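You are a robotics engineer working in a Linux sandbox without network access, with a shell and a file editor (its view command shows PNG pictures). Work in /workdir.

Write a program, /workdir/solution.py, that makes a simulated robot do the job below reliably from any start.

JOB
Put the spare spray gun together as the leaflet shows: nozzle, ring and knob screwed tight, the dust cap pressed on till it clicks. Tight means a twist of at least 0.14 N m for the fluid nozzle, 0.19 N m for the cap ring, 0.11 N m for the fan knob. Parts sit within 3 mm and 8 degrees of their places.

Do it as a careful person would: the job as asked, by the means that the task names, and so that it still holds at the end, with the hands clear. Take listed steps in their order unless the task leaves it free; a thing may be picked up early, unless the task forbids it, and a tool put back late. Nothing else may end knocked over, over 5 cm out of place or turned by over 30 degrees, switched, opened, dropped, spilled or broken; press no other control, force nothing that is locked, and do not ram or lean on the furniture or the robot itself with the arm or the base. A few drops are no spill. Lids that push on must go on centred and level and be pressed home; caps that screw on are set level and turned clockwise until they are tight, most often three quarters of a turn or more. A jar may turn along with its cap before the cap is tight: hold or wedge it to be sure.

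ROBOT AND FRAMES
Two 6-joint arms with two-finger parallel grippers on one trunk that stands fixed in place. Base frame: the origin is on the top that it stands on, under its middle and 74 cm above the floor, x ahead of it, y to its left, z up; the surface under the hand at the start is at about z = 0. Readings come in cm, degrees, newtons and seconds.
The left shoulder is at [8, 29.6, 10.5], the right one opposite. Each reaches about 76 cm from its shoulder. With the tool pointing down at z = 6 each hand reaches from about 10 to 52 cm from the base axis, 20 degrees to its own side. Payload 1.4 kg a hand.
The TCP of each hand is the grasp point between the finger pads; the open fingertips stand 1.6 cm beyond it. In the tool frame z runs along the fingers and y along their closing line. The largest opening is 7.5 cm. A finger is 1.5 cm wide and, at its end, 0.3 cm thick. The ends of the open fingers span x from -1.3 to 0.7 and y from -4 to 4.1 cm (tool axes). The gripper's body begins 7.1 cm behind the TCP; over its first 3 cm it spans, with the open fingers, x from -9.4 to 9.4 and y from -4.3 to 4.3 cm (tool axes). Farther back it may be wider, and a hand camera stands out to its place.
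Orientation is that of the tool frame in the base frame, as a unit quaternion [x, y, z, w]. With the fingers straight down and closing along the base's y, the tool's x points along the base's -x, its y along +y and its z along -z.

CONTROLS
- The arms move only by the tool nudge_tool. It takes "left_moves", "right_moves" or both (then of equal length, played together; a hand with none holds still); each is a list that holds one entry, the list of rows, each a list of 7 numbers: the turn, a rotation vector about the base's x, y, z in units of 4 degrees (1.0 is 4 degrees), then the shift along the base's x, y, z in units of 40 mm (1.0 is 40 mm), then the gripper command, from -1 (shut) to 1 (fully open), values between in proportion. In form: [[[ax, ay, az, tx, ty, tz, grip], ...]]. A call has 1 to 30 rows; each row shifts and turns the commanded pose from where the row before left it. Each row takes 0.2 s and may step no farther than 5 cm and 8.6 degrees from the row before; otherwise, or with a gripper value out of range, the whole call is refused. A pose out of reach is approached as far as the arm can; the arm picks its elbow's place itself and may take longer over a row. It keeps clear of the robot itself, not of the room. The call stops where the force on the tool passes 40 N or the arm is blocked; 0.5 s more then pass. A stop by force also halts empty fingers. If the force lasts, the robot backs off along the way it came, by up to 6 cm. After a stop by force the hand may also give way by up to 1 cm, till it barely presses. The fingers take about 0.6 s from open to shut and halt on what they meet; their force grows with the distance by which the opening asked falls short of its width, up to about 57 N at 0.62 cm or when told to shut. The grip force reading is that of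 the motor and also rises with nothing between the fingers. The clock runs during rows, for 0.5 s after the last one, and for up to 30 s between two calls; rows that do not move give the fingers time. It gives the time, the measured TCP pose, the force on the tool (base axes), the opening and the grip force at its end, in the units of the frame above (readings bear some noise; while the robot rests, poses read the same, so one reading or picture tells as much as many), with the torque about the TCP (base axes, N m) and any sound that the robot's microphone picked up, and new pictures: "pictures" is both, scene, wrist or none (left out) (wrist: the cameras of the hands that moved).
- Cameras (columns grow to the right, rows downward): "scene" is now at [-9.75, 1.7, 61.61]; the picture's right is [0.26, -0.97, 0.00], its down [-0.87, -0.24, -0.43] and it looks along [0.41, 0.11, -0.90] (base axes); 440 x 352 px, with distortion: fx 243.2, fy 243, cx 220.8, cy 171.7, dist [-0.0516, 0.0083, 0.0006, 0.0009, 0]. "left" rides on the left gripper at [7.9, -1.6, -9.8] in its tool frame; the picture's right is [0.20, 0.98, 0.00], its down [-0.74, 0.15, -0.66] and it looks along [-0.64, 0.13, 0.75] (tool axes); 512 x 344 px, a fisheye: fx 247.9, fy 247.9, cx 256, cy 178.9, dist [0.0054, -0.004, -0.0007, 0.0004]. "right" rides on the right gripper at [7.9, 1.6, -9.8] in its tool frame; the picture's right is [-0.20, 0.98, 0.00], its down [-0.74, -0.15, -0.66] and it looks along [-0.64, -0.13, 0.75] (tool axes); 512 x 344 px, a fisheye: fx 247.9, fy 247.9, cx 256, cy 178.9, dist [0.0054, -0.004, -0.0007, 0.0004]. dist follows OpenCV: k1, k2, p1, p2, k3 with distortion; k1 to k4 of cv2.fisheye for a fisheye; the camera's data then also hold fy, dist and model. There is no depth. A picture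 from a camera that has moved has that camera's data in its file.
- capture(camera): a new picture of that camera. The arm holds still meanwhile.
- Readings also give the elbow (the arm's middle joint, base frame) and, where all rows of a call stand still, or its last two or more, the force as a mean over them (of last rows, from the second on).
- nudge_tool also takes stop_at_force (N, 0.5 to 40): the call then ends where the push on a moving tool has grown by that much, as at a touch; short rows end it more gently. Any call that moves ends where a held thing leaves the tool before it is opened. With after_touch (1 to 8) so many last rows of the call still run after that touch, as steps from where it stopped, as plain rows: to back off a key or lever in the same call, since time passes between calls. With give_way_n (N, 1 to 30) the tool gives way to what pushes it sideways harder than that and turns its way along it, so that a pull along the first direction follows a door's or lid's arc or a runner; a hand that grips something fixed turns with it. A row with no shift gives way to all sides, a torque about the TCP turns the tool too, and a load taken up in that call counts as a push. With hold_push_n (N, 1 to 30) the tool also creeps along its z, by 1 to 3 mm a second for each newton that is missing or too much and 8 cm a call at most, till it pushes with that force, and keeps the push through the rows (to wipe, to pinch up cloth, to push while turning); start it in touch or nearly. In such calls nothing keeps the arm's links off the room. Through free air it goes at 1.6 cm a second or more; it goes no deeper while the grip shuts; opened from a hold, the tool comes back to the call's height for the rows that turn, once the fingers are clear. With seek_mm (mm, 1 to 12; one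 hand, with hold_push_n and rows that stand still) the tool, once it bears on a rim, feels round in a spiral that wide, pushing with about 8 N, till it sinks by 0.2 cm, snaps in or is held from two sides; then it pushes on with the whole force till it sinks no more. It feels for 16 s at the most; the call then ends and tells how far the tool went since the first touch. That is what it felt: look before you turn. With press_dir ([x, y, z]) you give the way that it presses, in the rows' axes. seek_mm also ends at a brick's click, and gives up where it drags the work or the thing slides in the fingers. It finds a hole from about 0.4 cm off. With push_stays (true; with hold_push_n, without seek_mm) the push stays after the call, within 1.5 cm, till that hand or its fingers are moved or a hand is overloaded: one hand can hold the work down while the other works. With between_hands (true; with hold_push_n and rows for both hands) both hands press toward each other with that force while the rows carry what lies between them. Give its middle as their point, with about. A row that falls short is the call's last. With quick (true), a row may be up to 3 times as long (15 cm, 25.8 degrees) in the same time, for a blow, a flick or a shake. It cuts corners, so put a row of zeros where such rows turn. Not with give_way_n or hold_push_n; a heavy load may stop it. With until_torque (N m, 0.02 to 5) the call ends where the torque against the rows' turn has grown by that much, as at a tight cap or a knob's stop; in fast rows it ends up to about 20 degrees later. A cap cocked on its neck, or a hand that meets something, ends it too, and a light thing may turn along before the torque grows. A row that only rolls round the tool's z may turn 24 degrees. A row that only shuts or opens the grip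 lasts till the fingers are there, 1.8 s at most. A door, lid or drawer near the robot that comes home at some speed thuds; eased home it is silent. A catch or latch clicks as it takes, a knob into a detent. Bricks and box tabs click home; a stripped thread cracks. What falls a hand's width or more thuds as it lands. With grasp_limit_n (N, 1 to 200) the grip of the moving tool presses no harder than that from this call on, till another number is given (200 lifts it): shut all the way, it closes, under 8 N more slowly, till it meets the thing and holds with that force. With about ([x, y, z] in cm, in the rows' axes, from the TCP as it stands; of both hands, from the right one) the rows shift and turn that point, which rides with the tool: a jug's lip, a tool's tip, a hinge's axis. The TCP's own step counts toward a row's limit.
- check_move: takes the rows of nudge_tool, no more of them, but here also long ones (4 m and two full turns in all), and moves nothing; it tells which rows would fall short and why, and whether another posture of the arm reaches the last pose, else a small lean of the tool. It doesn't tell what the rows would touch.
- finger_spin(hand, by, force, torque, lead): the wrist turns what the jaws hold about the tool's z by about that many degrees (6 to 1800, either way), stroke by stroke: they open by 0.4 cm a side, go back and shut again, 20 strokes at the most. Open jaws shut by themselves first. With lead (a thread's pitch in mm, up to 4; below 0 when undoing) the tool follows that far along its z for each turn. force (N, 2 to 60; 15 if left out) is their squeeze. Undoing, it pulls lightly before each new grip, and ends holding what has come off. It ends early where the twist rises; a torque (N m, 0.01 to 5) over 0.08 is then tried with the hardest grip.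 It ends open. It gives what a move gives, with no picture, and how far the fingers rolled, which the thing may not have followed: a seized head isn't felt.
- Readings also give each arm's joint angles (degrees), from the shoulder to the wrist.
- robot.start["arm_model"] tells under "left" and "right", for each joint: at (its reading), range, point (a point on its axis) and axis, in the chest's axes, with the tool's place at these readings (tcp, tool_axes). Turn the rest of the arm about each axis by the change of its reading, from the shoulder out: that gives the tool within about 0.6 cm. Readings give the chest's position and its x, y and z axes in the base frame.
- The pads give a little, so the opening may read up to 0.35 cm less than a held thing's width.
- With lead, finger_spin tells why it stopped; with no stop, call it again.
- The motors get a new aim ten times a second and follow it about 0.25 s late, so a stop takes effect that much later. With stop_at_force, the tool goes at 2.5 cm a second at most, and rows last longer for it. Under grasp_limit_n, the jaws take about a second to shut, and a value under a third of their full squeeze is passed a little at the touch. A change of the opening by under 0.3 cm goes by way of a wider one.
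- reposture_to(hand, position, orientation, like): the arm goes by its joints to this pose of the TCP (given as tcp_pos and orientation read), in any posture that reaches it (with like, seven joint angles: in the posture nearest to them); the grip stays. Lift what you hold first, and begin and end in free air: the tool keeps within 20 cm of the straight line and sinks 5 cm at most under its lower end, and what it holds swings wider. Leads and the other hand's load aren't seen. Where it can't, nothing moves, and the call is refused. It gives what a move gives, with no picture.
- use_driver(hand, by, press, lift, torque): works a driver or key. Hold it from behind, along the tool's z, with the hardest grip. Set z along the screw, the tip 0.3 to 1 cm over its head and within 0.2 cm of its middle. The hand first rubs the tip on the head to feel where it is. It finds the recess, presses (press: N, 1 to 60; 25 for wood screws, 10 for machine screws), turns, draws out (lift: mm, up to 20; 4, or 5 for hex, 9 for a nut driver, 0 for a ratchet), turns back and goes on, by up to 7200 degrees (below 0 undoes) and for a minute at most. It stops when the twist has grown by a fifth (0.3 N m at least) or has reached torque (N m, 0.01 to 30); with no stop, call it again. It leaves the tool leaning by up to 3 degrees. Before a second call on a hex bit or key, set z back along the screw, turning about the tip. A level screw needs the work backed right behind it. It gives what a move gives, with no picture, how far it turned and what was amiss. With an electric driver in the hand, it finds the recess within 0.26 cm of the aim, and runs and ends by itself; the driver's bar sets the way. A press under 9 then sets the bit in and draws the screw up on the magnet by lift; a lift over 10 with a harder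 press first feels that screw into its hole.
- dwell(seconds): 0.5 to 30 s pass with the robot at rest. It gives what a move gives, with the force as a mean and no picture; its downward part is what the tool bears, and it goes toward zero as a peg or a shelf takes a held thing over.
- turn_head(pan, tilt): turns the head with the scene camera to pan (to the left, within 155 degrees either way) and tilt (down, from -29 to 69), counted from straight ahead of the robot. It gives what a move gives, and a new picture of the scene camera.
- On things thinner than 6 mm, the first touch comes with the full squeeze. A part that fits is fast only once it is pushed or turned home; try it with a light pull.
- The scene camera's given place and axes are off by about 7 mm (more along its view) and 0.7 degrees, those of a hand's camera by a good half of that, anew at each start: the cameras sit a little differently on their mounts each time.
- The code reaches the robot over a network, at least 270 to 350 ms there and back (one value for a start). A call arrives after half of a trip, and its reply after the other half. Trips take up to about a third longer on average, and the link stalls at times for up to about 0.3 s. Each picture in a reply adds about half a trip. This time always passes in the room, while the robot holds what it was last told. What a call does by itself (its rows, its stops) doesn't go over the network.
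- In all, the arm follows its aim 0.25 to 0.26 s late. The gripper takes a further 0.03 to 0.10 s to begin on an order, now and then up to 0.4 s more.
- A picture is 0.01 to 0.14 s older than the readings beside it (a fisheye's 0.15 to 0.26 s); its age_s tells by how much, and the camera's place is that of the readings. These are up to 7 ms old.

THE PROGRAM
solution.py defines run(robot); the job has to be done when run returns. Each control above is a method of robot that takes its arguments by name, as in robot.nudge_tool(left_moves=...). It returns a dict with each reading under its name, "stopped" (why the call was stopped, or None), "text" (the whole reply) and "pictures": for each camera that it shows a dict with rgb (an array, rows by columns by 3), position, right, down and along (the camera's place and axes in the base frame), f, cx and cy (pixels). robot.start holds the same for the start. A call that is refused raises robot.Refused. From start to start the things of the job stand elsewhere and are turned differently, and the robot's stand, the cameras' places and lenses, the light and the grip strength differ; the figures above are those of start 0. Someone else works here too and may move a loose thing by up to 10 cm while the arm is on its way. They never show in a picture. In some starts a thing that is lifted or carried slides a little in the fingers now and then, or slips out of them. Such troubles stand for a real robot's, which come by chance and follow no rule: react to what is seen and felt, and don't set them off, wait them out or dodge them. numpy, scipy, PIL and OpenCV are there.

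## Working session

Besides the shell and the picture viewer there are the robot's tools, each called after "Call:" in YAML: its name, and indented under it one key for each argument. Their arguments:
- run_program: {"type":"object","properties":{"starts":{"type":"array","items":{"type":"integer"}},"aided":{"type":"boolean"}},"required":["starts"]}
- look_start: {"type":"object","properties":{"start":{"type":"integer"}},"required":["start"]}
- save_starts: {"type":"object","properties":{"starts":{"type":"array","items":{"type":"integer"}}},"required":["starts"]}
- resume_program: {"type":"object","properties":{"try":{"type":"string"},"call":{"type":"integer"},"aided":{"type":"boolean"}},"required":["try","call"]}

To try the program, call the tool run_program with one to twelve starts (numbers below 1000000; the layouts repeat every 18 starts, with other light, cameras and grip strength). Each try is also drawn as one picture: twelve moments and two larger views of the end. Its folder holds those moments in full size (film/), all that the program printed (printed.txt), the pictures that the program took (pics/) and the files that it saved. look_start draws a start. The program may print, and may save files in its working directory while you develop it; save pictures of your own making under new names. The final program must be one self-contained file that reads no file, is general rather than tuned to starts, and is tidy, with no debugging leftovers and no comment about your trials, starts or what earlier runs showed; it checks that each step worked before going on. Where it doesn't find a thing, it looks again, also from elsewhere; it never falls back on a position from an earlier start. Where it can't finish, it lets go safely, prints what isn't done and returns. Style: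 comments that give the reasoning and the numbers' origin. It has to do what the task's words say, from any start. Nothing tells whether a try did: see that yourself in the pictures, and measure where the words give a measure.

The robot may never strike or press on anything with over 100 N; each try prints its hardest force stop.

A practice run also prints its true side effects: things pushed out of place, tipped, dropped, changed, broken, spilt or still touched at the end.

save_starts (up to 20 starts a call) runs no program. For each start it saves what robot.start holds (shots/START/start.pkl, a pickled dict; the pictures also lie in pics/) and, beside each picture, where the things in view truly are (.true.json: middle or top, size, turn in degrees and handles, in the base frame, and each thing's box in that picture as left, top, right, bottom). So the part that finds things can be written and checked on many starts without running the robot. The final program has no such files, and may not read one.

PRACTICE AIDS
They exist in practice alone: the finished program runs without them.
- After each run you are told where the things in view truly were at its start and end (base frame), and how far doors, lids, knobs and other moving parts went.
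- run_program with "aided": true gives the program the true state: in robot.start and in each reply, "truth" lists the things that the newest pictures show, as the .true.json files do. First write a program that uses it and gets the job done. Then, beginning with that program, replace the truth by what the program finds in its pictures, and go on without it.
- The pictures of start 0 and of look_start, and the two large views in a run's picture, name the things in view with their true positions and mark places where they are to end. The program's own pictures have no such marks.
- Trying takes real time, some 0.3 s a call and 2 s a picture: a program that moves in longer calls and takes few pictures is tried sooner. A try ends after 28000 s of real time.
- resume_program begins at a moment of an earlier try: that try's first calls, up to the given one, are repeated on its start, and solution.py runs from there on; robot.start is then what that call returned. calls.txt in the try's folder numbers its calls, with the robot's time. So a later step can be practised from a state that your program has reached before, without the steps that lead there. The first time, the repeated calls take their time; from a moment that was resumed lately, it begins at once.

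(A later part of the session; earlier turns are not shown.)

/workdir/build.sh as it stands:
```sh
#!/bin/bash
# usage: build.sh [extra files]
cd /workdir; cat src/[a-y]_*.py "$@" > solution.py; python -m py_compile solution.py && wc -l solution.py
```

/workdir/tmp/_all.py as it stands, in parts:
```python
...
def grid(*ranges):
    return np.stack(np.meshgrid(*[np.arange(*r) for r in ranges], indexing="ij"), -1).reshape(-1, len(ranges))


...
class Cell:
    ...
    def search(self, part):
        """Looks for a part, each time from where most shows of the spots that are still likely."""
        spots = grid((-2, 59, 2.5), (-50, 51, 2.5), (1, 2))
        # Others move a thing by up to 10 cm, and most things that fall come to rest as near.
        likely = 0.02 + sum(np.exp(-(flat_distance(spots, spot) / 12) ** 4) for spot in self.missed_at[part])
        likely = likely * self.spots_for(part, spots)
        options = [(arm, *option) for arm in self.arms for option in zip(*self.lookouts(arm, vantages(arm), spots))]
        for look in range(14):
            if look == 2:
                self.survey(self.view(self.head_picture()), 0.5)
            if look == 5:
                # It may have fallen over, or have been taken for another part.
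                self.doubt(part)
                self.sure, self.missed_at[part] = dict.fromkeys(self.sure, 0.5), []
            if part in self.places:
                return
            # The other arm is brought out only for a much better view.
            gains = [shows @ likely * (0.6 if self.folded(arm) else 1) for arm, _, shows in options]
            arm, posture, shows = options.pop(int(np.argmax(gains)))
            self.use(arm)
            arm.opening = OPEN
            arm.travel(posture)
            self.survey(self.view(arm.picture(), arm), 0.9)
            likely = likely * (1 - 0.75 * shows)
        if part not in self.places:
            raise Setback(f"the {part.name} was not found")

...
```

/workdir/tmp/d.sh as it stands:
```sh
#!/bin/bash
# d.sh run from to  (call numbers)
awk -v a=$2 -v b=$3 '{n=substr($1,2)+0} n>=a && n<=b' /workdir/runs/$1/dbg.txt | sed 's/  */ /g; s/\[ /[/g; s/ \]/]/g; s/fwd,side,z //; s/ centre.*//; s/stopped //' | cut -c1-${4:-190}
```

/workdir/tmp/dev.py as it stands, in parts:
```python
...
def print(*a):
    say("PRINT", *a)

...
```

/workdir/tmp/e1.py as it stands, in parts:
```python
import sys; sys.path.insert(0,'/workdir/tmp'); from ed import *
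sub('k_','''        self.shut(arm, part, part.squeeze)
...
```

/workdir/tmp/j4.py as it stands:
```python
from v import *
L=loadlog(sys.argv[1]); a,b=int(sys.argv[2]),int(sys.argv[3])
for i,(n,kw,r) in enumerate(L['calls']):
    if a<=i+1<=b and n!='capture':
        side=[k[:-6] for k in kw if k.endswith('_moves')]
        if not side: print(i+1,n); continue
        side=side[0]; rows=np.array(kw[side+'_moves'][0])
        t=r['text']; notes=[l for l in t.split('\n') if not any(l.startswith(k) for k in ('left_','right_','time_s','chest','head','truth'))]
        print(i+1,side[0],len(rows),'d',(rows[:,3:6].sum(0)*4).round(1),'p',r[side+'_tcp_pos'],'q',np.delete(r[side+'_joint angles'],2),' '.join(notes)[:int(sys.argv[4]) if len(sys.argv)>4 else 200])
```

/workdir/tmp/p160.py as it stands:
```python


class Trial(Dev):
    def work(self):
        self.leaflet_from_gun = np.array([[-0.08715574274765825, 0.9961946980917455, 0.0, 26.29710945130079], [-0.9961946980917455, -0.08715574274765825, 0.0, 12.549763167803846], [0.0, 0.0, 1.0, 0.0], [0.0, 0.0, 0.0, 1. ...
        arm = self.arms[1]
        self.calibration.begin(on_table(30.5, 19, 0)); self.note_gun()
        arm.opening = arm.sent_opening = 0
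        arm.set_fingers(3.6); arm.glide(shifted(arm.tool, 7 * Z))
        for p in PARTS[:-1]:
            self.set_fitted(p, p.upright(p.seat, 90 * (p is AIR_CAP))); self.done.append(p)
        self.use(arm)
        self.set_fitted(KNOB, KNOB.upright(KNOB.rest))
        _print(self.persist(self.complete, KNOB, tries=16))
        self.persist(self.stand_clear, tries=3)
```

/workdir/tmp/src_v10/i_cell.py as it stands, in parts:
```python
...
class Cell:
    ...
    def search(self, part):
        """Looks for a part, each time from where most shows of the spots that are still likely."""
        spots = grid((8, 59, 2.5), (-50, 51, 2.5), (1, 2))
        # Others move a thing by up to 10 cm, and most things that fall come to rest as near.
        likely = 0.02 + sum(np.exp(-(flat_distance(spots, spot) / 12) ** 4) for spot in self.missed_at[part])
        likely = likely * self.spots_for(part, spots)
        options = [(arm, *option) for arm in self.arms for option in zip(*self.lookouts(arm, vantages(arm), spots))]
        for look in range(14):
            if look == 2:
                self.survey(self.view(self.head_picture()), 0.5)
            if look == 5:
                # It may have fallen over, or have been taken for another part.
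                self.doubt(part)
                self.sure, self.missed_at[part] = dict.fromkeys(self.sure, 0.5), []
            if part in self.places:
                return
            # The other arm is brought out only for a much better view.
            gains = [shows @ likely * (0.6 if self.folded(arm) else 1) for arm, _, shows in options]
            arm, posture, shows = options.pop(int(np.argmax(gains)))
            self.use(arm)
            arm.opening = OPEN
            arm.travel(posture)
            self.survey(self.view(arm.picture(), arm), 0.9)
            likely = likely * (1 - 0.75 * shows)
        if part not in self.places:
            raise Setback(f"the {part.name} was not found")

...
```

```bash
cd /workdir; cat runs/050_start160/dbg.txt | cut -c1-160 | head -14; sed -i 's/^        arm = self.arms\[1\]$/        arm = self.arms[1]\n        self.robot.start["pictures"] = {k: self.robot.capture(camera=k)["pictures"][k] for k in ("left", "right")}/' tmp/p160.py; ./build.sh tmp/dev.py tmp/p160.py
```

```text
[4 798s]   gun True [ 0.56 -0.7  -0.24 -0.63  1.62 -0.43]
[6 802s]   gun True [-0.02 -0.03 -0.18 -0.28  0.11 -0.06]
[10 812s]   gun True [ 0.22 -0.15  0.05 -0.15 -0.03 -0.14]
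[12 815s] calibrated right gun [30.94 19.4   0.37] {' knob': ([-0.0, 17.0], 0.6)}
[16 824s]   gun True [-0.17  0.07  0.07  0.07  0.08  0.19]
[19 830s]   shut 0.0 30 F [2.7 3.  0.8]
[23 834s]   sits fan knob None TRUE [-0.9, 17.5, 1.1] foot 0.0 yaw -168.0 tilt 180
[25 839s]   sits fan knob None TRUE [-0.9, 17.5, 1.1] foot 0.0 yaw -168.0 tilt 180
[27 842s]   sits fan knob None TRUE [-0.9, 17.5, 1.1] foot 0.0 yaw -168.0 tilt 180
[27 842s]   screwed fan knob None TRUE [-0.9, 17.5, 1.1] foot 0.0 yaw -168.0 tilt 180
[27 842s] PRINT the fan knob is not on the gun
[28 845s] search fan knob
[28 845s] Traceback (most recent call last):
  File "solution.py", line 2594, in run
2614 solution.py
```

Call:
resume_program:
  try: "047_start160"
  call: 376
  aided: true

```text
start 160: the program ran to its end; ended at 2180 s after 421 calls; force stops 0; side effects: none; picture: runs/051_start160/film.png
truly, at the start (base frame, cm): air baffle middle [31.3, 46.8, 2.2], turned -89.0 degrees; nozzle seal middle [31.4, 40.6, 2.0], turned -89.0 degrees; air cap middle [25.3, 3.4, 1.8], turned 55.0 degrees; fluid nozzle middle [22.3, 30.3, 1.1], turned -130.0 degrees; cap ring middle [21.3, -15.4, 1.4], turned -179.0 degrees; dust cap middle [37.6, 9.6, 1.7], turned 38.0 degrees; fan knob middle [45.8, 6.6, 1.1], turned 12.0 degrees; leaflet middle [57.1, 31.9, 13.3], turned -93.0 degrees; peg board middle [31.4, 43.8, 1.2], turned -89.0 degrees; sealed lacquer tin middle [70.5, -34.0, 3.9], turned -130.0 degrees
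truly, at the end (base frame, cm): cap ring middle [30.5, 19.0, 15.4], turned -148.0 degrees; dust cap middle [30.5, 19.0, 18.6], turned 13.0 degrees; fan knob middle [-0.9, 17.5, 1.1], turned -168.0 degrees; peg board middle [31.2, 44.0, 1.2], turned -90.0 degrees; leaflet middle [57.1, 31.9, 13.3], turned -93.0 degrees
False
time 2179.4 calls 421
```

```bash
cd /workdir; bash tmp/d.sh 051_start160 25 190 150 | grep -v " gun True" | head -70
```

```text
[25 836s] sits fan knob None TRUE [-0.9, 17.5, 1.1] foot 0.0 yaw -168.0 tilt 180
[27 840s] sits fan knob None TRUE [-0.9, 17.5, 1.1] foot 0.0 yaw -168.0 tilt 180
[29 844s] sits fan knob None TRUE [-0.9, 17.5, 1.1] foot 0.0 yaw -168.0 tilt 180
[29 844s] screwed fan knob None TRUE [-0.9, 17.5, 1.1] foot 0.0 yaw -168.0 tilt 180
[29 844s] PRINT the fan knob is not on the gun
[30 846s] search fan knob
[46 886s] calibrated left gun [31.51 18.96 -0.15] {}
[74 995s] PRINT the fan knob was not found
[75 997s] search fan knob
[92 1046s] found [0.38 17.4 1.21] foot 1.21 lean 90 yaw 34 0.87 TRUE [-0.9, 17.5, 1.1] foot 0.0 yaw -168.0 tilt 180
[92 1046s] examine fan knob
[95 1074s] PRINT the left arm found no free way
[96 1106s] examine fan knob
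[98 1107s] PRINT the left arm found no free way
[99 1139s] examine fan knob
[101 1141s] PRINT the left arm found no free way
[102 1173s] examine fan knob
[104 1175s] PRINT the left arm found no free way
[105 1207s] examine fan knob
[112 1252s] PRINT the fan knob is not where it seemed to lie
[113 1255s] search fan knob
[147 1357s] PRINT the fan knob was not found
[148 1361s] search fan knob
[181 1459s] PRINT the fan knob was not found
[182 1462s] search fan knob
```

```bash
cd /workdir; sed -n '85,282p' src/g_find.py
```

```text
            T = camera @ fit.T
            best = max(best, (fit.support, on_table(*T[:2, 3], bearing(T[:, 0]))), key=lambda found: found[0])
        response[flat_distance(spots, spot) < 3] = 0
    return best


def covered(picture, T, pieces, grow=0):
    """The pixels of a shape whose pose in the camera's frame is T."""
    mask = np.zeros(picture.rgb.shape[:2], np.uint8)
    for piece in pieces:
        corners = piece.outline(inv(T)[:3, 3]) if isinstance(piece, Solid) else piece.points
        if len(corners) < 16:
            corners = np.linspace(corners, np.roll(corners, -1, 0), 6, endpoint=False, axis=1).reshape(-1, 3)
        seen = apply(T, corners)
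        pixels = np.rint(picture.project(seen[seen[:, 2] > -0.3 * np.linalg.norm(seen, axis=1)])).astype(np.int32)
        if len(pixels) > 2:
            cv2.fillPoly(mask, [pixels], 1)
    return cv2.dilate(mask, np.ones((2 * grow + 1,) * 2)) > 0


# Hue (degrees), its tolerance, and the saturations from which a colour begins to count and counts fully.
# They were measured against the table's colour.
HUES = {"blue": (-105, 25, 0.08, 0.18), "red": (28, 11, 0.2, 0.35), "yellow": (74, 13, 0.17, 0.28),
        "gold": (70, 14, 0.05, 0.12), "brown": (45, 13, 0.06, 0.13)}
WORK_AREA = vec(2, -60), vec(64, 60)


class View:
    """A picture from a known place, in which to find parts. Its colours are taken against the table's.

    scenery: the known things, as (pieces, pose in the camera's frame); hidden: the pixels that they cover."""

    def __init__(self, picture, camera, scenery, hidden):
        self.picture, self.camera, self.scenery = picture, camera, scenery
        self.pixels = np.moveaxis(np.indices(hidden.shape)[::-1], 0, -1).astype(float)
        self.rays = picture.rays(self.pixels[::2, ::2]) @ camera[:3, :3].T
        self.shown = ~hidden & picture.inside(self.pixels, 0)
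        soft = cv2.GaussianBlur(picture.rgb, (0, 0), 0.7) + 6
        samples = soft[::2, ::2][self.over_table(0)[1]]
        samples = np.log(samples if len(samples) > 200 else soft[self.shown])
        table = np.median(samples, 0)
        for width in (0.08, 0.04, 0.025):
            d = samples - table
            weight = np.exp(-0.5 * (d.var(1) * 3 / width ** 2 + (d.mean(1) / 0.25) ** 2)) + 1e-12
            table = weight @ samples / weight.sum()
        colour = soft / np.exp(table).astype(np.float32)
        self.level = colour.mean(-1)
        r, g, b = np.moveaxis(colour, -1, 0) / (3 * self.level)
        self.hue, self.saturation = np.degrees(np.arctan2((r + g) / 2 - b, r - g)), np.hypot((r + g) / 2 - b, r - g)
        small = np.clip(np.where(self.shown, self.level, 0.9)[::3, ::3] * 128, 0, 255).astype(np.uint8)
        around = cv2.medianBlur(small, 25 if picture.fisheye else 9).astype(np.float32) / 128
        self.contrast = self.level / cv2.resize(around + 0.01, hidden.shape[::-1])
        # Things have crisp edges; the table and the shadows on it have none.
        shade = np.log(self.level + 0.15)
        fine, coarse = (cv2.GaussianBlur(shade, (0, 0), blur) for blur in (0.7, 1.8))
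        self.detail = cv2.GaussianBlur(np.abs(fine - coarse), (0, 0), 1)
        self.board = self.likeness("brown")
        self.bare = ramp(self.saturation, 0.06, 0.035) * ramp(self.level, 0.35, 0.5) * ramp(self.level, 1.35, 1.2)

    def over_table(self, z):
        """For every other pixel: its spot at height z, and whether that shows and is within the arms' reach."""
        spots = self.camera[:3, 3] + self.rays * ((z - self.camera[2, 3]) / np.minimum(self.rays[..., 2:], -1e-3))
        within = np.all((spots[..., :2] > WORK_AREA[0]) & (spots[..., :2] < WORK_AREA[1]), -1)
        return spots, self.shown[::2, ::2] & within

    def likeness(self, colour, over_board=False):
        if colour in HUES:
            hue, width, low, high = HUES[colour]
            return ramp(np.abs(wrap(self.hue - hue)), 1.6 * width, 0.8 * width) * ramp(self.saturation, low, high)
        plain = ramp(self.saturation, 0.1, 0.05)
        if colour == "black":
            return plain * ramp(self.level, 0.55, 0.35)
        if colour == "white":
            if not over_board:
                return plain * ramp(self.contrast, 1.1, 1.3)
            return ramp(self.saturation, 0.13, 0.07) * ramp(self.level, 0.45, 0.75) * self.board_outline()
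        return ramp(self.detail, 0.005, 0.02)

    def board_outline(self):
        """The pixels within the outline of the largest patch of the peg board's colour."""
        mask, brown = np.zeros(self.shown.shape, np.uint8), (self.board > 0.5) & self.shown
        patches = cv2.findContours(brown.astype(np.uint8), cv2.RETR_EXTERNAL, cv2.CHAIN_APPROX_SIMPLE)[0]
        if patches:
            cv2.fillPoly(mask, [cv2.convexHull(max(patches, key=cv2.contourArea))], 1)
        return cv2.erode(mask, np.ones((3, 3)))

    def blobs(self, part, z, allowed):
        """Spots where a patch of the part's size has its colour and the surroundings have not, best first."""
        spots, usable = self.over_table(z + part.height / 2)
        usable[usable] = allowed(spots[usable])
        spots, (u, v) = spots[usable], self.pixels[::2, ::2][usable].T
        size = np.sqrt(part.radius * (part.radius + part.height) / 2) * self.picture.f[0]
        size = size / np.linalg.norm(spots - self.camera[:3, 3], axis=1)
        likeness, shown = self.likeness(part.colour, z > 0), self.shown | (part is NOZZLE)
        sums = [cv2.integral(image.astype(np.float32)) for image in (likeness * shown, shown)]

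        def total(half):
            u0, u1 = (np.clip(np.rint(u + 0.5 + s * half), 0, self.picture.size[0]).astype(int) for s in (-1, 1))
            v0, v1 = (np.clip(np.rint(v + 0.5 + s * half), 0, self.picture.size[1]).astype(int) for s in (-1, 1))
            return np.array([s[v1, u1] - s[v0, u1] - s[v1, u0] + s[v0, u0] for s in sums])

        halo = 3 * (part is NOZZLE)
        inner, outer = total(0.8 * size + halo / 3), total(1.7 * size + 1.5 * halo) - total(1.1 * size + halo)
        response = inner[0] / (0.7 * inner[1] + 0.3 * (1.6 * size) ** 2 + 1) - outer[0] / (outer[1] + 1)
        while len(response) and response.max() > 0.12:
            best = response.argmax()
            yield spots[best] * (1, 1, 0) + z * Z
            response[np.hypot(u - u[best], v - v[best]) < 2 * size[best]] = 0

    def match(self, part, T, spins=(0,), doubt=0.45, expected=False):
        """Fits the part near a pose, from starts that are spun about the vertical. Gives a score (0 to 1) and the pose.

        doubt: how far off (in the part's radii) it may be; expected: it was seen there before.
        The score weighs its edges, and its colour inside against outside."""
        view, fits, raised = inv(self.camera), [], part.lowest(T) > BOARD_TOP / 2
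        likeness, middle, lying = self.likeness(part.colour, raised), apply(T, part.middle), lies(T)
        size = part.radius * self.picture.f[0] / np.linalg.norm(middle - self.camera[:3, 3])
        for spin in spins if size > 9 or lying else spins[:1]:
            spun = about(middle, Z * spin) @ T
            start = slide_to_edges(self.picture, part.pieces, view @ spun, self.scenery, int(size * doubt) + 2,
                                   {part.colour: likeness * (part is not NOZZLE)})
            spread = turned_spread(spun[:3, :3].T, (3, 3, 0.2, 0.7, 0.7, 20 if part.period or lying else 0.1))
            spread[5, 5] += 30 ** 2 * (lying and part is AIR_CAP)
            fits.append(Fit(self.picture, part.pieces, view @ spun, spread, self.scenery, part.middle, start, reach=3))
        fit = max(fits, key=lambda fit: fit.evidence)
        away = cv2.distanceTransform((~covered(self.picture, fit.T, part.solids)).astype(np.uint8), cv2.DIST_L2, 3)
        inside, rim = self.shown & (away == 0), self.shown & (away > 1.5) & (away < 0.3 * size + 3.5)
        holes = [piece for piece in part.pieces if piece.material == "hole" and piece.faces(inv(fit.T)[:3, 3])]
        body = inside & ~covered(self.picture, fit.T, holes)
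        if min(body.sum(), rim.sum()) < 5:
            return 0.0, None
        ground = (self.board if raised else self.bare)[rim].mean()
        score = (fit.support * ramp(inside.sum() / size ** 2 / (1 + part.height / part.radius), 0.12, 0.75)
                 * ramp(ground, 0.1, 0.5 if raised else 0.8))
        if part is NOZZLE:
            # Its colour is nearly the table's, so it has to be the one crisp thing in smooth surroundings.
            beyond = (away > 4) & (away < 0.4 * size + 7) & (self.shown | (not expected))
            around = np.percentile(np.r_[self.detail[beyond], 0], 50 if expected else 85)
            score *= ramp(around / np.percentile(self.detail[inside], 70), 0.7, 0.3)
            score *= ramp(inside.sum() / size ** 2, 1.5, 2.5) * ramp(self.saturation[inside].mean(), 0.07, 0.045)
            score *= ramp(np.median(self.contrast[inside]), 0.35, 0.5)
        else:
            score *= ramp(likeness[body].mean() - likeness[rim].mean(), 0, 0.35 if part is SEAL else 0.6)
        return score, self.camera @ fit.T

    def right_way_round(self, part, T):
        """From 1 to -1: whether the end of the baffle or the dust cap that faces the camera looks as it should.

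        The ten holes in the baffle's top make the brightness swing by 0.12 or more; its underside stays under 0.02.
        The dust cap's middle is 0.85 to 1.05 times as bright as its rim at the top, and 0.3 to 0.55 at the mouth."""
        eye = unit(apply(inv(T), self.camera[:3, 3]) - part.middle)

        def levels(radius):
            ring = circle(radius, part.height * (eye[2] > 0), 90)
            return self.picture.sample(self.picture.project(apply(inv(self.camera) @ T, ring)), self.level)

        if part is BAFFLE:
            waves = np.abs(np.fft.rfft(levels(1.32)))
            top = ramp(2 * waves[10] / waves[0], 0.02, 0.07)
        else:
            top = ramp(np.median(levels(0.75)) / np.median(levels(1.7)), 0.55, 0.85)
        return np.sign(eye[2]) * ramp(abs(eye[2]), 0.2, 0.4) * (2 * top - 1)

    def find(self, part, levels, allowed, leans=(0,)):
        """The best (score, pose) for the part resting at one of these levels and leans, on a spot that is allowed."""
        best = 0.0, None
        for z in levels:
            for spot, _ in zip(self.blobs(part, z, allowed), range(6 if len(leans) == 1 else 3)):
                for lean in leans if z <= BOARD_TOP else [0]:
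                    spins = range(0, 360 if lean % 180 else part.period or 1, 30)
                    found = self.match(part, part.resting(part.leaning(lean), spot), spins)
                    best = max(best, found, key=lambda found: found[0])
                if best[0] > 0.8:
                    return best
        return best


def likeliest_lie(part, views, levels, leans, spot):
    """The (score, pose) for a part near a spot that suits all these views best."""
    def near(spots):
        return flat_distance(spots, spot) < 4

    guesses = [view.find(part, levels, near, [lean]) for view in views for lean in leans]
    best = 0.0, None
    for T in [T for score, T in guesses if score > 0.15]:
        found = [(view, *view.match(part, T, doubt=0.5, expected=True)) for view in views]
        found = [(view, score, seen) for view, score, seen in found if score > 0.1]
        if not found:
            continue
        # Of the fits, the one counts whose axis agrees best with the others'.
        axis = sum(score * seen[:3, 2] for _, score, seen in found)
        T = max(found, key=lambda fit: fit[2][:3, 2] @ axis + 0.005 * fit[1])[2]
        if part in (BAFFLE, DUST_CAP):
            votes = sum(score * view.right_way_round(part, seen) for view, score, seen in found)
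            T = part.turned_over(T) if votes < 0 else T
        score = sum(score for _, score, _ in found) / len(views)
        best = max(best, (score, T), key=lambda found: found[0])
    return best
```

```bash
cd /workdir; python - <<'E'
import sys; sys.path.insert(0,'/workdir/tmp'); from ed import *
sub('i_','spots = grid((-2, 59, 2.5), (-50, 51, 2.5), (1, 2))','spots = grid((8, 59, 2.5), (-50, 51, 2.5), (1, 2))')
E
./build.sh tmp/dev.py
```

```text
2598 solution.py
```

Call:
run_program:
  starts: [160,144,146,150,143,158,165,166,167,168,169,170]
  aided: true

```text
start 160: the program ran to its end; ended at 1070 s after 450 calls; force stops 0; side effects: none; picture: runs/052_start160/film.png
truly, at the start (base frame, cm): air baffle middle [31.3, 46.8, 2.2], turned -89.0 degrees; nozzle seal middle [31.4, 40.6, 2.0], turned -89.0 degrees; air cap middle [25.3, 3.4, 1.8], turned 55.0 degrees; fluid nozzle middle [22.3, 30.3, 1.1], turned -130.0 degrees; cap ring middle [21.3, -15.4, 1.4], turned -179.0 degrees; dust cap middle [37.6, 9.6, 1.7], turned 38.0 degrees; fan knob middle [45.8, 6.6, 1.1], turned 12.0 degrees; leaflet middle [57.1, 31.9, 13.3], turned -93.0 degrees; peg board middle [31.4, 43.8, 1.2], turned -89.0 degrees; sealed lacquer tin middle [70.5, -34.0, 3.9], turned -130.0 degrees
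truly, at the end (base frame, cm): cap ring middle [30.5, 19.0, 15.4], turned -133.0 degrees; dust cap middle [30.5, 19.0, 18.6], turned 11.0 degrees; fan knob middle [30.5, 12.4, 13.1], turned 30.0 degrees; peg board middle [31.4, 43.8, 1.2], turned -89.0 degrees; leaflet middle [57.1, 31.9, 13.3], turned -93.0 degrees
time 1069.5 calls 450

start 144: the program ran to its end; ended at 1129 s after 482 calls; force stops 0; side effects: none; picture: runs/052_start144/film.png
truly, at the start (base frame, cm): air baffle middle [27.6, 42.6, 2.2], turned -83.0 degrees; nozzle seal middle [28.4, 36.5, 2.0], turned -83.0 degrees; air cap middle [13.0, 15.7, 1.8], turned -116.0 degrees; fluid nozzle middle [39.0, 17.0, 1.1], turned -32.0 degrees; cap ring middle [38.8, -16.4, 1.4], turned 117.0 degrees; dust cap middle [34.2, 3.5, 1.7], turned 67.0 degrees; fan knob middle [25.4, 5.2, 1.1], turned -107.0 degrees; leaflet middle [58.6, 31.2, 13.3], turned -83.0 degrees; peg board middle [28.0, 39.6, 1.2], turned -83.0 degrees; sealed lacquer tin middle [70.5, -34.0, 3.9], turned -130.0 degrees
truly, at the end (base frame, cm): cap ring middle [30.5, 19.0, 15.4], turned 147.0 degrees; dust cap middle [30.5, 19.0, 18.6], turned 31.0 degrees; fan knob middle [30.5, 12.4, 13.1], turned -96.0 degrees; peg board middle [27.9, 39.6, 1.2], turned -82.0 degrees; leaflet middle [58.6, 31.2, 13.3], turned -83.0 degrees
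time 1128.5 calls 482

start 146: the program ran to its end; ended at 1091 s after 415 calls; force stops 0; side effects: none; picture: runs/052_start146/film.png
truly, at the start (base frame, cm): air baffle middle [26.6, 21.1, 2.2], turned -90.0 degrees; nozzle seal middle [26.6, 14.9, 2.0], turned -90.0 degrees; air cap middle [20.2, 6.2, 1.8], turned 96.0 degrees; fluid nozzle middle [40.3, 1.3, 1.1], turned 143.0 degrees; cap ring middle [35.7, -15.1, 1.4], turned -46.0 degrees; dust cap middle [42.0, -33.6, 1.7], turned 75.0 degrees; fan knob middle [40.2, 11.3, 1.1], turned -102.0 degrees; peg board middle [26.6, 18.1, 1.2], turned -90.0 degrees; leaflet middle [61.2, -6.1, 13.3], turned -104.0 degrees; sealed lacquer tin middle [70.5, -49.0, 3.9], turned -130.0 degrees; painted swatch middle [71.5, 56.0, 0.9], turned -65.0 degrees
truly, at the end (base frame, cm): air baffle middle [30.6, 4.0, 15.6], turned -81.0 degrees; air cap middle [30.5, 4.0, 17.8], turned 86.0 degrees; fluid nozzle middle [30.5, 4.0, 17.5], turned 173.0 degrees; cap ring middle [30.5, 4.0, 15.4], turned -13.0 degrees; dust cap middle [30.5, 4.0, 18.6], turned 144.0 degrees; fan knob middle [30.5, -2.6, 13.1], turned -144.0 degrees; peg board middle [26.6, 18.1, 1.2], turned -90.0 degrees
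time 1091.2 calls 415

start 150: the program ran to its end; ended at 1062 s after 434 calls; force stops 0; side effects: none; picture: runs/052_start150/film.png
truly, at the start (base frame, cm): air baffle middle [33.5, 45.9, 2.2], turned -91.0 degrees; nozzle seal middle [33.4, 39.7, 2.0], turned -91.0 degrees; air cap middle [31.3, -18.2, 1.8], turned -149.0 degrees; fluid nozzle middle [13.5, 43.5, 1.1], turned 129.0 degrees; cap ring middle [24.1, 28.6, 1.4], turned -65.0 degrees; dust cap middle [13.5, -7.0, 1.7], turned 29.0 degrees; fan knob middle [28.3, 3.4, 1.1], turned 75.0 degrees; peg board middle [33.5, 42.9, 1.2], turned -91.0 degrees; sealed lacquer tin middle [70.5, -34.0, 3.9], turned -130.0 degrees; leaflet middle [55.5, 7.7, 13.3], turned -86.0 degrees
truly, at the end (base frame, cm): cap ring middle [30.5, 19.0, 15.4], turned -38.0 degrees; dust cap middle [30.5, 19.0, 18.6], turned 85.0 degrees; fan knob middle [30.5, 12.4, 13.1], turned 73.0 degrees; peg board middle [33.5, 42.9, 1.2], turned -91.0 degrees; leaflet middle [55.5, 7.7, 13.3], turned -86.0 degrees
time 1061.6 calls 434

start 143: the program ran to its end; ended at 1103 s after 477 calls; force stops 0; side effects: none; picture: runs/052_start143/film.png
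truly, at the start (base frame, cm): air baffle middle [14.4, -6.9, 2.2], turned -69.0 degrees; nozzle seal middle [16.6, -12.7, 2.0], turned -69.0 degrees; air cap middle [46.6, -47.8, 1.8], turned -100.0 degrees; fluid nozzle middle [48.0, -14.3, 1.1], turned -151.0 degrees; cap ring middle [43.6, -34.7, 1.4], turned -113.0 degrees; dust cap middle [52.1, -35.9, 1.7], turned 129.0 degrees; fan knob middle [35.0, -32.5, 1.1], turned 115.0 degrees; painted swatch middle [28.6, 44.2, 0.9], turned -20.0 degrees; peg board middle [15.5, -9.7, 1.2], turned -69.0 degrees; leaflet middle [60.3, 0.2, 13.3], turned -51.0 degrees
truly, at the end (base frame, cm): fluid nozzle middle [36.4, -21.6, 17.5], turned -105.0 degrees; cap ring middle [36.4, -21.6, 15.4], turned -180.0 degrees; dust cap middle [36.4, -21.6, 18.6], turned 121.0 degrees; fan knob middle [41.1, -26.2, 13.1], turned 153.0 degrees; painted swatch middle [28.6, 44.2, 0.9], turned -20.0 degrees; peg board middle [15.5, -9.7, 1.2], turned -69.0 degrees
time 1103.1 calls 477

start 158: the program ran to its end; ended at 1159 s after 489 calls; force stops 0; side effects: none; picture: runs/052_start158/film.png
truly, at the start (base frame, cm): air baffle middle [21.2, 38.1, 2.2], turned -122.0 degrees; air cap middle [31.8, -24.9, 1.8], turned -149.0 degrees; fluid nozzle middle [21.6, 2.9, 1.1], turned 97.0 degrees; cap ring middle [14.7, -4.7, 1.4], turned 160.0 degrees; dust cap middle [33.9, 7.8, 1.7], turned 91.0 degrees; fan knob middle [28.5, 28.4, 1.1], turned -122.0 degrees; leaflet middle [53.5, 22.7, 13.3], turned -88.0 degrees; peg board middle [19.6, 35.6, 1.2], turned -122.0 degrees; sealed lacquer tin middle [65.5, -39.0, 3.9], turned -130.0 degrees
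truly, at the end (base frame, cm): cap ring middle [25.5, 14.0, 15.4], turned -160.0 degrees; dust cap middle [25.5, 14.0, 18.6], turned 106.0 degrees; fan knob middle [25.5, 7.4, 13.1], turned 174.0 degrees; peg board middle [19.6, 35.6, 1.2], turned -122.0 degrees; leaflet middle [53.5, 22.7, 13.3], turned -88.0 degrees
time 1158.5 calls 489

start 165: the program ran to its end; ended at 1164 s after 512 calls; force stops 0; side effects: none; picture: runs/052_start165/film.png
truly, at the start (base frame, cm): air baffle middle [12.3, -2.6, 2.2], turned -29.0 degrees; nozzle seal middle [17.8, -5.6, 2.0], turned -29.0 degrees; air cap middle [32.7, -5.4, 1.8], turned -88.0 degrees; fluid nozzle middle [10.7, 5.4, 1.1], turned 166.0 degrees; cap ring middle [23.9, -31.1, 1.4], turned -168.0 degrees; dust cap middle [36.9, -29.8, 1.7], turned -42.0 degrees; fan knob middle [39.6, -24.7, 1.1], turned 21.0 degrees; painted swatch middle [21.6, 51.3, 0.9], turned -20.0 degrees; leaflet middle [51.6, 1.2, 13.3], turned -41.0 degrees; peg board middle [15.0, -4.1, 1.2], turned -29.0 degrees
truly, at the end (base frame, cm): air cap middle [29.3, -14.5, 17.8], turned -46.0 degrees; cap ring middle [29.3, -14.5, 15.4], turned -97.0 degrees; dust cap middle [29.3, -14.5, 18.6], turned -45.0 degrees; fan knob middle [34.0, -19.2, 13.1], turned 98.0 degrees; painted swatch middle [21.6, 51.3, 0.9], turned -20.0 degrees
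time 1164.2 calls 512

start 166: the program ran to its end; ended at 1023 s after 425 calls; force stops 0; side effects: none; picture: runs/052_start166/film.png
truly, at the start (base frame, cm): air baffle middle [32.2, 31.1, 2.2], turned -89.0 degrees; nozzle seal middle [32.2, 24.9, 2.0], turned -89.0 degrees; air cap middle [12.6, 0.4, 1.8], turned 71.0 degrees; fluid nozzle middle [40.9, 20.9, 1.1], turned 35.0 degrees; cap ring middle [25.8, -16.6, 1.4], turned 174.0 degrees; dust cap middle [40.9, 8.1, 1.7], turned -42.0 degrees; fan knob middle [40.4, -20.3, 1.1], turned -112.0 degrees; peg board middle [32.2, 28.1, 1.2], turned -89.0 degrees; leaflet middle [58.0, -6.8, 13.3], turned -84.0 degrees; sealed lacquer tin middle [70.5, -49.0, 3.9], turned -130.0 degrees; painted swatch middle [71.5, 56.0, 0.9], turned -65.0 degrees
truly, at the end (base frame, cm): cap ring middle [30.5, 4.0, 15.4], turned -161.0 degrees; dust cap middle [30.5, 4.0, 18.6], turned 33.0 degrees; fan knob middle [30.5, -2.6, 13.1], turned -57.0 degrees; peg board middle [32.2, 28.1, 1.2], turned -89.0 degrees
time 1023.2 calls 425

start 167: the program ran to its end; ended at 1096 s after 454 calls; force stops 0; side effects: none; picture: runs/052_start167/film.png
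truly, at the start (base frame, cm): air baffle middle [20.1, 42.3, 2.2], turned -62.0 degrees; nozzle seal middle [23.0, 36.8, 2.0], turned -62.0 degrees; air cap middle [21.2, 9.9, 1.8], turned 95.0 degrees; fluid nozzle middle [34.0, 31.3, 1.1], turned 8.0 degrees; cap ring middle [31.7, 6.7, 1.4], turned -112.0 degrees; dust cap middle [55.2, -1.7, 1.7], turned -13.0 degrees; fan knob middle [18.7, 17.6, 1.1], turned 83.0 degrees; leaflet middle [57.2, 27.8, 13.3], turned -76.0 degrees; peg board middle [21.5, 39.7, 1.2], turned -62.0 degrees; sealed lacquer tin middle [70.5, -34.0, 3.9], turned -130.0 degrees
truly, at the end (base frame, cm): cap ring middle [30.5, 19.0, 15.4], turned -147.0 degrees; dust cap middle [30.5, 19.0, 18.6], turned -31.0 degrees; fan knob middle [30.5, 12.4, 13.1], turned 123.0 degrees; peg board middle [21.4, 39.7, 1.2], turned -62.0 degrees; leaflet middle [57.2, 27.8, 13.3], turned -76.0 degrees
time 1096.0 calls 454

start 168: the program ran to its end; ended at 1275 s after 537 calls; force stops 0; side effects: none; picture: runs/052_start168/film.png
truly, at the start (base frame, cm): air baffle middle [33.5, 45.9, 2.2], turned -91.0 degrees; nozzle seal middle [33.4, 39.7, 2.0], turned -91.0 degrees; air cap middle [31.3, -18.2, 1.8], turned -149.0 degrees; fluid nozzle middle [13.5, 43.5, 1.1], turned 129.0 degrees; cap ring middle [24.1, 28.6, 1.4], turned -65.0 degrees; dust cap middle [13.5, -7.0, 1.7], turned 29.0 degrees; fan knob middle [28.3, 3.4, 1.1], turned 75.0 degrees; leaflet middle [55.5, 7.7, 13.3], turned -86.0 degrees; peg board middle [33.5, 42.9, 1.2], turned -91.0 degrees; sealed lacquer tin middle [70.5, -34.0, 3.9], turned -130.0 degrees
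truly, at the end (base frame, cm): cap ring middle [30.5, 19.0, 15.4], turned -41.0 degrees; dust cap middle [30.5, 19.0, 18.6], turned 72.0 degrees; fan knob middle [30.5, 12.4, 13.1], turned -26.0 degrees; peg board middle [33.5, 42.9, 1.2], turned -91.0 degrees; leaflet middle [55.5, 7.7, 13.3], turned -86.0 degrees
time 1275.0 calls 537

start 169: the program ran to its end; ended at 1041 s after 426 calls; force stops 0; side effects: none; picture: runs/052_start169/film.png
truly, at the start (base frame, cm): air baffle middle [26.2, 27.3, 2.2], turned -81.0 degrees; nozzle seal middle [27.1, 21.2, 2.0], turned -81.0 degrees; air cap middle [42.2, -31.4, 1.8], turned -123.0 degrees; fluid nozzle middle [38.1, 12.1, 1.1], turned -83.0 degrees; cap ring middle [23.7, -19.7, 1.4], turned 97.0 degrees; dust cap middle [15.4, -8.4, 1.7], turned 4.0 degrees; fan knob middle [31.1, -29.7, 1.1], turned 82.0 degrees; peg board middle [26.6, 24.3, 1.2], turned -81.0 degrees; leaflet middle [54.1, 5.8, 13.3], turned -87.0 degrees; sealed lacquer tin middle [65.5, -49.0, 3.9], turned -130.0 degrees; painted swatch middle [66.5, 56.0, 0.9], turned -65.0 degrees
truly, at the end (base frame, cm): cap ring middle [25.5, 4.0, 15.4], turned 83.0 degrees; dust cap middle [25.5, 4.0, 18.6], turned 27.0 degrees; fan knob middle [25.5, -2.6, 13.1], turned 97.0 degrees; peg board middle [26.6, 24.3, 1.2], turned -81.0 degrees
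time 1041.3 calls 426

start 170: the program ran to its end; ended at 1067 s after 428 calls; force stops 0; side effects: none; picture: runs/052_start170/film.png
truly, at the start (base frame, cm): air baffle middle [21.7, 29.1, 2.2], turned -71.0 degrees; nozzle seal middle [23.7, 23.2, 2.0], turned -71.0 degrees; air cap middle [38.1, 6.9, 1.8], turned 170.0 degrees; fluid nozzle middle [11.2, 12.0, 1.1], turned 57.0 degrees; cap ring middle [33.8, -15.4, 1.4], turned 92.0 degrees; dust cap middle [11.5, -3.8, 1.7], turned 8.0 degrees; fan knob middle [24.7, -13.9, 1.1], turned -108.0 degrees; peg board middle [22.7, 26.3, 1.2], turned -71.0 degrees; leaflet middle [56.7, 2.4, 13.3], turned -93.0 degrees; sealed lacquer tin middle [65.5, -49.0, 3.9], turned -130.0 degrees; painted swatch middle [66.5, 56.0, 0.9], turned -65.0 degrees
truly, at the end (base frame, cm): air baffle middle [25.5, 4.0, 15.6], turned 142.0 degrees; air cap middle [25.5, 4.0, 17.8], turned -86.0 degrees; fluid nozzle middle [25.5, 4.0, 17.5], turned 130.0 degrees; cap ring middle [25.5, 4.0, 15.4], turned 76.0 degrees; dust cap middle [25.5, 4.0, 18.6], turned -44.0 degrees; fan knob middle [25.5, -2.6, 13.1], turned -38.0 degrees; peg board middle [22.7, 26.3, 1.2], turned -71.0 degrees
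time 1067.2 calls 428
```

```bash
cd /workdir; python tmp/sum.py 052 | cut -c1-260; grep -H PRINT runs/052_*/dbg.txt | grep -v " is on\|put together" | cut -c10-140; cat > tmp/zs.py <<'E'
import glob,re,sys,numpy as np
def load(pat):
  rows=[]
  for f in sorted(glob.glob(f'/workdir/runs/{pat}_*/dbg.txt')):
    part=None;k=0
    for l in open(f):
        m=re.search(r'regrip (\w+ \w+) (\w+) pitch (-?\d+)',l)
        if m: part,side,pitch=m.group(1),m.group(2),-int(m.group(3)); k=0
        m=re.search(r'twist (-?\d+)>(-?\d+) at (-?\d+) total (-?\d+).*?fwd,side,z \[([^\]]*)\]',l)
        if m and abs(int(m.group(1))-int(m.group(2)))>20:
            v=[float(x) for x in m.group(5).split()]
            rows.append((f.split('/')[3],part,side,pitch,k,int(m.group(1))-int(m.group(2)),int(m.group(4)),*v)); k+=1
  return rows
rest={'fan knob':(12.6,12.0,6),'fluid nozzle':(16.7,16.4,3),'cap ring':(14.5,14.03,3)}
for pat in sys.argv[1:]:
  rows=load(pat); print(pat)
  for p,(r,s,t) in rest.items():
    R=[x for x in rows if x[1]==p]
    e=np.array([x[9]-max(s,r-(r-s)*x[6]/360/t) for x in R]); k=np.array([x[4] for x in R]); xy=np.array([np.hypot(x[7],x[8]) for x in R])
    for kk in (0,1,2): print('  ',p,kk,np.percentile(e[np.minimum(k,2)==kk],[0,10,50,90,100]).round(2),np.percentile(xy[np.minimum(k,2)==kk],[50,90,100]).round(2))
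E
python tmp/zs.py 046 052
```

```text
052_start143 horns 0.0 @ 477 snap@ ['286'] z [15.6, 16.2, 17.5, 17.8, 15.4, 18.6, 13.1] M [0.44, 0.54, 0.48] F 20 stars 2
052_start144 horns -3.0 @ 482 snap@ ['368'] z [15.6, 16.2, 17.5, 17.8, 15.4, 18.6, 13.1] M [0.42, 0.72, 0.55] F 20 stars 0
      [101 201s] put down fluid nozzle
052_start146 horns -4.0 @ 415 snap@ ['308'] z [15.6, 16.2, 17.5, 17.8, 15.4, 18.6, 13.1] M [0.48, 0.6, 0.44] F 20 stars 1
      [71 141s] PRINT the fluid nozzle is not where it was seen
052_start150 horns -1.0 @ 434 snap@ ['320'] z [15.6, 16.2, 17.5, 17.8, 15.4, 18.6, 13.1] M [0.78, 0.55, 0.38] F 21 stars 0
      [88 176s] PRINT the left arm fell short
      [193 427s]   gun False [-0. -0. -0.  0.  0. -0.]
052_start158 horns -3.0 @ 489 snap@ ['392'] z [15.6, 16.2, 17.5, 17.8, 15.4, 18.6, 13.1] M [0.47, 0.68, 0.38] F 18 stars 1
      [163 381s] PRINT the air cap went out of sight
      [167 389s] PRINT the air cap is not where it was seen
      [327 716s] PRINT the air cap has turned
      [328 718s] put down dust cap
052_start160 horns -2.0 @ 450 snap@ ['318'] z [15.6, 16.2, 17.5, 17.8, 15.4, 18.6, 13.1] M [0.44, 0.54, 0.38] F 19 stars 0
052_start165 horns -1.0 @ 512 snap@ ['300'] z [15.6, 16.2, 17.5, 17.8, 15.4, 18.6, 13.1] M [0.46, 0.62, 0.52] F 19 stars 0
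052_start166 horns -1.0 @ 425 snap@ ['305'] z [15.6, 16.2, 17.5, 17.8, 15.4, 18.6, 13.1] M [0.45, 0.72, 0.41] F 16 stars 0
052_start167 horns -1.0 @ 454 snap@ ['336'] z [15.6, 16.2, 17.5, 17.8, 15.4, 18.6, 13.1] M [0.42, 0.56, 0.45] F 18 stars 0
      [140 319s] PRINT the air cap is not where it was seen
      [191 420s] put down cap ring
052_start168 horns -4.0 @ 537 snap@ ['393'] z [15.6, 16.2, 17.5, 17.8, 15.4, 18.6, 13.1] M [0.42, 0.97, 0.39] F 19 stars 0
      [210 451s] put down air cap
      [256 543s] PRINT the left arm stopped in row 4 (left hand): the held thing left the tool; the commanded pose is now the measured o
      [257 544s] PRINT the cap ring slipped out of the fingers
      [405 863s] PRINT the left arm stopped in row 4 (left hand): the held thing left the tool; the commanded pose is now the measured o
      [406 864s] PRINT the fan knob slipped out of the fingers
      [425 907s] put down fan knob
052_start169 horns 1.0 @ 426 snap@ ['313'] z [15.6, 16.2, 17.5, 17.8, 15.4, 18.6, 13.1] M [0.44, 0.53, 0.45] F 19 stars 3
      [316 700s] PRINT the fan knob is not where it was seen
052_start170 horns 4.0 @ 428 snap@ ['328'] z [15.6, 16.2, 17.5, 17.8, 15.4, 18.6, 13.1] M [0.44, 0.64, 0.59] F 18 stars 2
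start146/dbg.txt:[71 141s] PRINT the fluid nozzle is not where it was seen
start150/dbg.txt:[88 176s] PRINT the left arm fell short
start158/dbg.txt:[163 381s] PRINT the air cap went out of sight
start158/dbg.txt:[167 389s] PRINT the air cap is not where it was seen
start158/dbg.txt:[327 716s] PRINT the air cap has turned
start167/dbg.txt:[140 319s] PRINT the air cap is not where it was seen
start168/dbg.txt:[256 543s] PRINT the left arm stopped in row 4 (left hand): the held thing left the tool; the commanded pose is no
start168/dbg.txt:[257 544s] PRINT the cap ring slipped out of the fingers
start168/dbg.txt:[405 863s] PRINT the left arm stopped in row 4 (left hand): the held thing left the tool; the commanded pose is no
start168/dbg.txt:[406 864s] PRINT the fan knob slipped out of the fingers
start169/dbg.txt:[316 700s] PRINT the fan knob is not where it was seen
046
   fan knob 0 [-0.08 -0.05  0.06  0.18  0.24] [0.09 0.24 0.34]
   fan knob 1 [-0.1   0.06  0.47  0.63  0.63] [0.18 0.22 0.24]
   fan knob 2 [-0.28 -0.08  0.03  0.14  0.28] [0.1  0.2  0.49]
   fluid nozzle 0 [0.01 0.02 0.06 0.1  0.1 ] [0.11 0.19 0.2 ]
   fluid nozzle 1 [-0.07 -0.02  0.12  0.31  0.46] [0.1  0.32 0.44]
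   fluid nozzle 2 [-0.18 -0.01  0.06  0.15  0.26] [0.09 0.17 0.25]
   cap ring 0 [-0.1  -0.09  0.    0.09  0.13] [0.09 0.17 0.19]
   cap ring 1 [-0.06 -0.01  0.13  0.26  0.57] [0.18 0.27 0.39]
   cap ring 2 [-0.13 -0.07  0.01  0.1   0.22] [0.1  0.22 0.29]
052
   fan knob 0 [-0.19 -0.14 -0.01  0.14  0.2 ] [0.16 0.22 0.3 ]
   fan knob 1 [-0.52 -0.2   0.06  0.19  0.22] [0.15 0.26 0.37]
   fan knob 2 [-0.27 -0.13  0.    0.13  0.28] [0.1  0.26 0.38]
   fluid nozzle 0 [-0.08 -0.01  0.05  0.14  0.17] [0.14 0.19 0.2 ]
   fluid nozzle 1 [-0.06  0.06  0.1   0.28  0.33] [0.13 0.26 0.27]
   fluid nozzle 2 [-0.13 -0.03  0.06  0.16  0.22] [0.1  0.19 0.31]
   cap ring 0 [-0.19 -0.15 -0.05  0.08  0.1 ] [0.11 0.26 0.27]
   cap ring 1 [-0.26 -0.08  0.04  0.16  0.19] [0.18 0.26 0.28]
   cap ring 2 [-0.17 -0.1  -0.01  0.09  0.17] [0.15 0.28 0.52]
```

```bash
cd /workdir; bash tmp/d.sh 052_start150 70 100 150; cd tmp; python j4.py 052_start150 86 90 420; cd ..; grep -n "horns\|has turned" runs/052_start158/dbg.txt | cut -c1-140 | tail -22
```

```text
[73 133s] sits nozzle seal [-0.01 -0.01 16.32] foot 16.12 lean 0 yaw -32 TRUE [30.5, 19.0, 16.2] foot 16.0 yaw -122.0 tilt 0
[73 133s] PRINT the nozzle seal is on
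[73 133s] search fluid nozzle
[80 156s] found [14.44 43.25 1.1] foot -0.01 lean 0 yaw 25 0.84 TRUE [13.5, 43.5, 1.1] foot 0.0 yaw 129.0 tilt 0
[80 156s] plan fluid nozzle 0.31 left heading 115 pitch 30 [14.44 43.25 1.1] foot -0.01 lean 0 yaw 25
[80 156s] take fluid nozzle
[82 166s] look 0.84 [14.62 43.54 1.28] foot 0.17 lean 0 yaw 23 TRUE [13.5, 43.5, 1.1] foot 0.0 yaw 129.0 tilt 0
[84 168s] look 0.80 [14.78 43.48 1.3] foot 0.20 lean 1 yaw 50 TRUE [13.5, 43.5, 1.1] foot 0.0 yaw 129.0 tilt 0
[86 171s] look 0.69 [14.59 43.53 1.27] foot 0.16 lean 1 yaw 72 TRUE [13.5, 43.5, 1.1] foot 0.0 yaw 129.0 tilt 0
[88 176s] PRINT the left arm fell short
[90 180s] plan fluid nozzle 0.43 left heading 162 pitch 20 [14.59 43.53 1.27] foot 0.16 lean 1 yaw 72
[90 180s] take fluid nozzle
[92 186s] look 0.72 [14.57 43.4 1.14] foot 0.03 lean 0 yaw 11 TRUE [13.5, 43.5, 1.1] foot 0.0 yaw 129.0 tilt 0
[94 188s] look 0.71 [14.57 43.5 1.16] foot 0.05 lean 0 yaw 11 TRUE [13.5, 43.5, 1.1] foot 0.0 yaw 129.0 tilt 0
[96 190s] look 0.55 [13.99 43.58 0.93] foot -0.17 lean 0 yaw 43 TRUE [13.5, 43.5, 1.1] foot 0.0 yaw 129.0 tilt 0
[98 194s] shut 1.83 30 F [-2.1 -2.2 3.9]
87 l 11 d [-0.7 -0.2 -0.8] p [13.41, 42.15, 1.58] q [-40.4 -34.3 153.9  49.8 117.8  58.5] left joints allow a turn about the tool's z of: [30.0, 0.0]
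88 l 2 d [-0.1 -0.  -0. ] p [13.41, 42.15, 1.58] q [-40.4 -34.3 153.9  49.8 117.8  58.5] left hand out of reach, approached as far as the arm can: row 1 (row 1: the arm would meet the robot's body; short by 0.1 cm and 3.0 degrees) left joints allow a turn about the tool's z of: [30.0, 0.0]
89 l 3 d [0. 0. 0.] p [13.41, 42.15, 1.58] q [-40.4 -34.3 153.9  49.8 117.8  58.4] left joints allow a turn about the tool's z of: [30.0, 0.0]
90 l 9 d [0.1 0.  4.8] p [13.25, 42.02, 5.88] q [-41.  -37.5 145.   61.4 117.3  57.5] left joints allow a turn about the tool's z of: [30.0, -60.0]
109:[211 464s]   horns 0.4 gun y 90 TRUE [25.5, 14.0, 17.8] foot 16.0 yaw -92.0 tilt 1
117:[225 489s]   horns 0.2 gun y 90 TRUE [25.5, 14.0, 17.8] foot 16.0 yaw -92.0 tilt 1
119:[227 491s]   horns 0.3 gun y 90 TRUE [25.5, 14.0, 17.8] foot 16.0 yaw -92.0 tilt 1
121:[229 494s]   horns 0.4 gun y 90 TRUE [25.5, 14.0, 17.8] foot 16.0 yaw -92.0 tilt 1
129:[240 510s]   horns 0.0 gun y 90 TRUE [25.5, 14.0, 17.8] foot 16.0 yaw -93.0 tilt 1
131:[242 516s]   horns -1.7 gun y 90 TRUE [25.5, 14.0, 17.8] foot 16.0 yaw -93.0 tilt 1
132:[244 519s]   horns -3.5 gun y 90 TRUE [25.5, 14.0, 17.8] foot 16.0 yaw -93.0 tilt 1
150:[283 646s]   horns -2.0 gun y 90 TRUE [25.5, 14.0, 17.8] foot 16.0 yaw -93.0 tilt 1
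153:[285 651s]   horns -0.7 gun y 90 TRUE [25.5, 14.0, 17.8] foot 16.0 yaw -93.0 tilt 1
154:[287 653s]   horns -0.1 gun y 90 TRUE [25.5, 14.0, 17.8] foot 16.0 yaw -93.0 tilt 1
156:[296 664s]   horns 0.4 gun y 90 TRUE [25.5, 14.0, 17.8] foot 16.0 yaw -93.0 tilt 1
164:[312 696s]   horns -2.8 gun y 90 TRUE [25.5, 14.0, 17.8] foot 16.0 yaw -93.0 tilt 1
166:[314 699s]   horns -2.4 gun y 90 TRUE [25.5, 14.0, 17.8] foot 16.0 yaw -94.0 tilt 0
168:[321 707s]   horns -2.4 gun y 90 TRUE [25.5, 14.0, 17.8] foot 16.0 yaw -94.0 tilt 0
173:[327 716s]   horns -3.6 gun y 90 TRUE [25.5, 14.0, 17.8] foot 16.0 yaw -94.0 tilt 1
175:[327 716s] PRINT the air cap has turned
184:[340 758s]   horns -3.6 gun y 90 TRUE [25.5, 14.0, 17.8] foot 16.0 yaw -94.0 tilt 1
185:[342 760s]   horns -1.9 gun y 90 TRUE [25.5, 14.0, 17.8] foot 16.0 yaw -94.0 tilt 1
187:[350 770s]   horns 0.2 gun y 90 TRUE [25.5, 14.0, 17.8] foot 16.0 yaw -93.0 tilt 0
195:[365 796s]   horns -1.4 gun y 90 TRUE [25.5, 14.0, 17.8] foot 16.0 yaw -93.0 tilt 0
197:[367 799s]   horns -1.7 gun y 90 TRUE [25.5, 14.0, 17.8] foot 16.0 yaw -93.0 tilt 0
199:[371 803s]   horns -2.1 gun y 90 TRUE [25.5, 14.0, 17.8] foot 16.0 yaw -93.0 tilt 0
```

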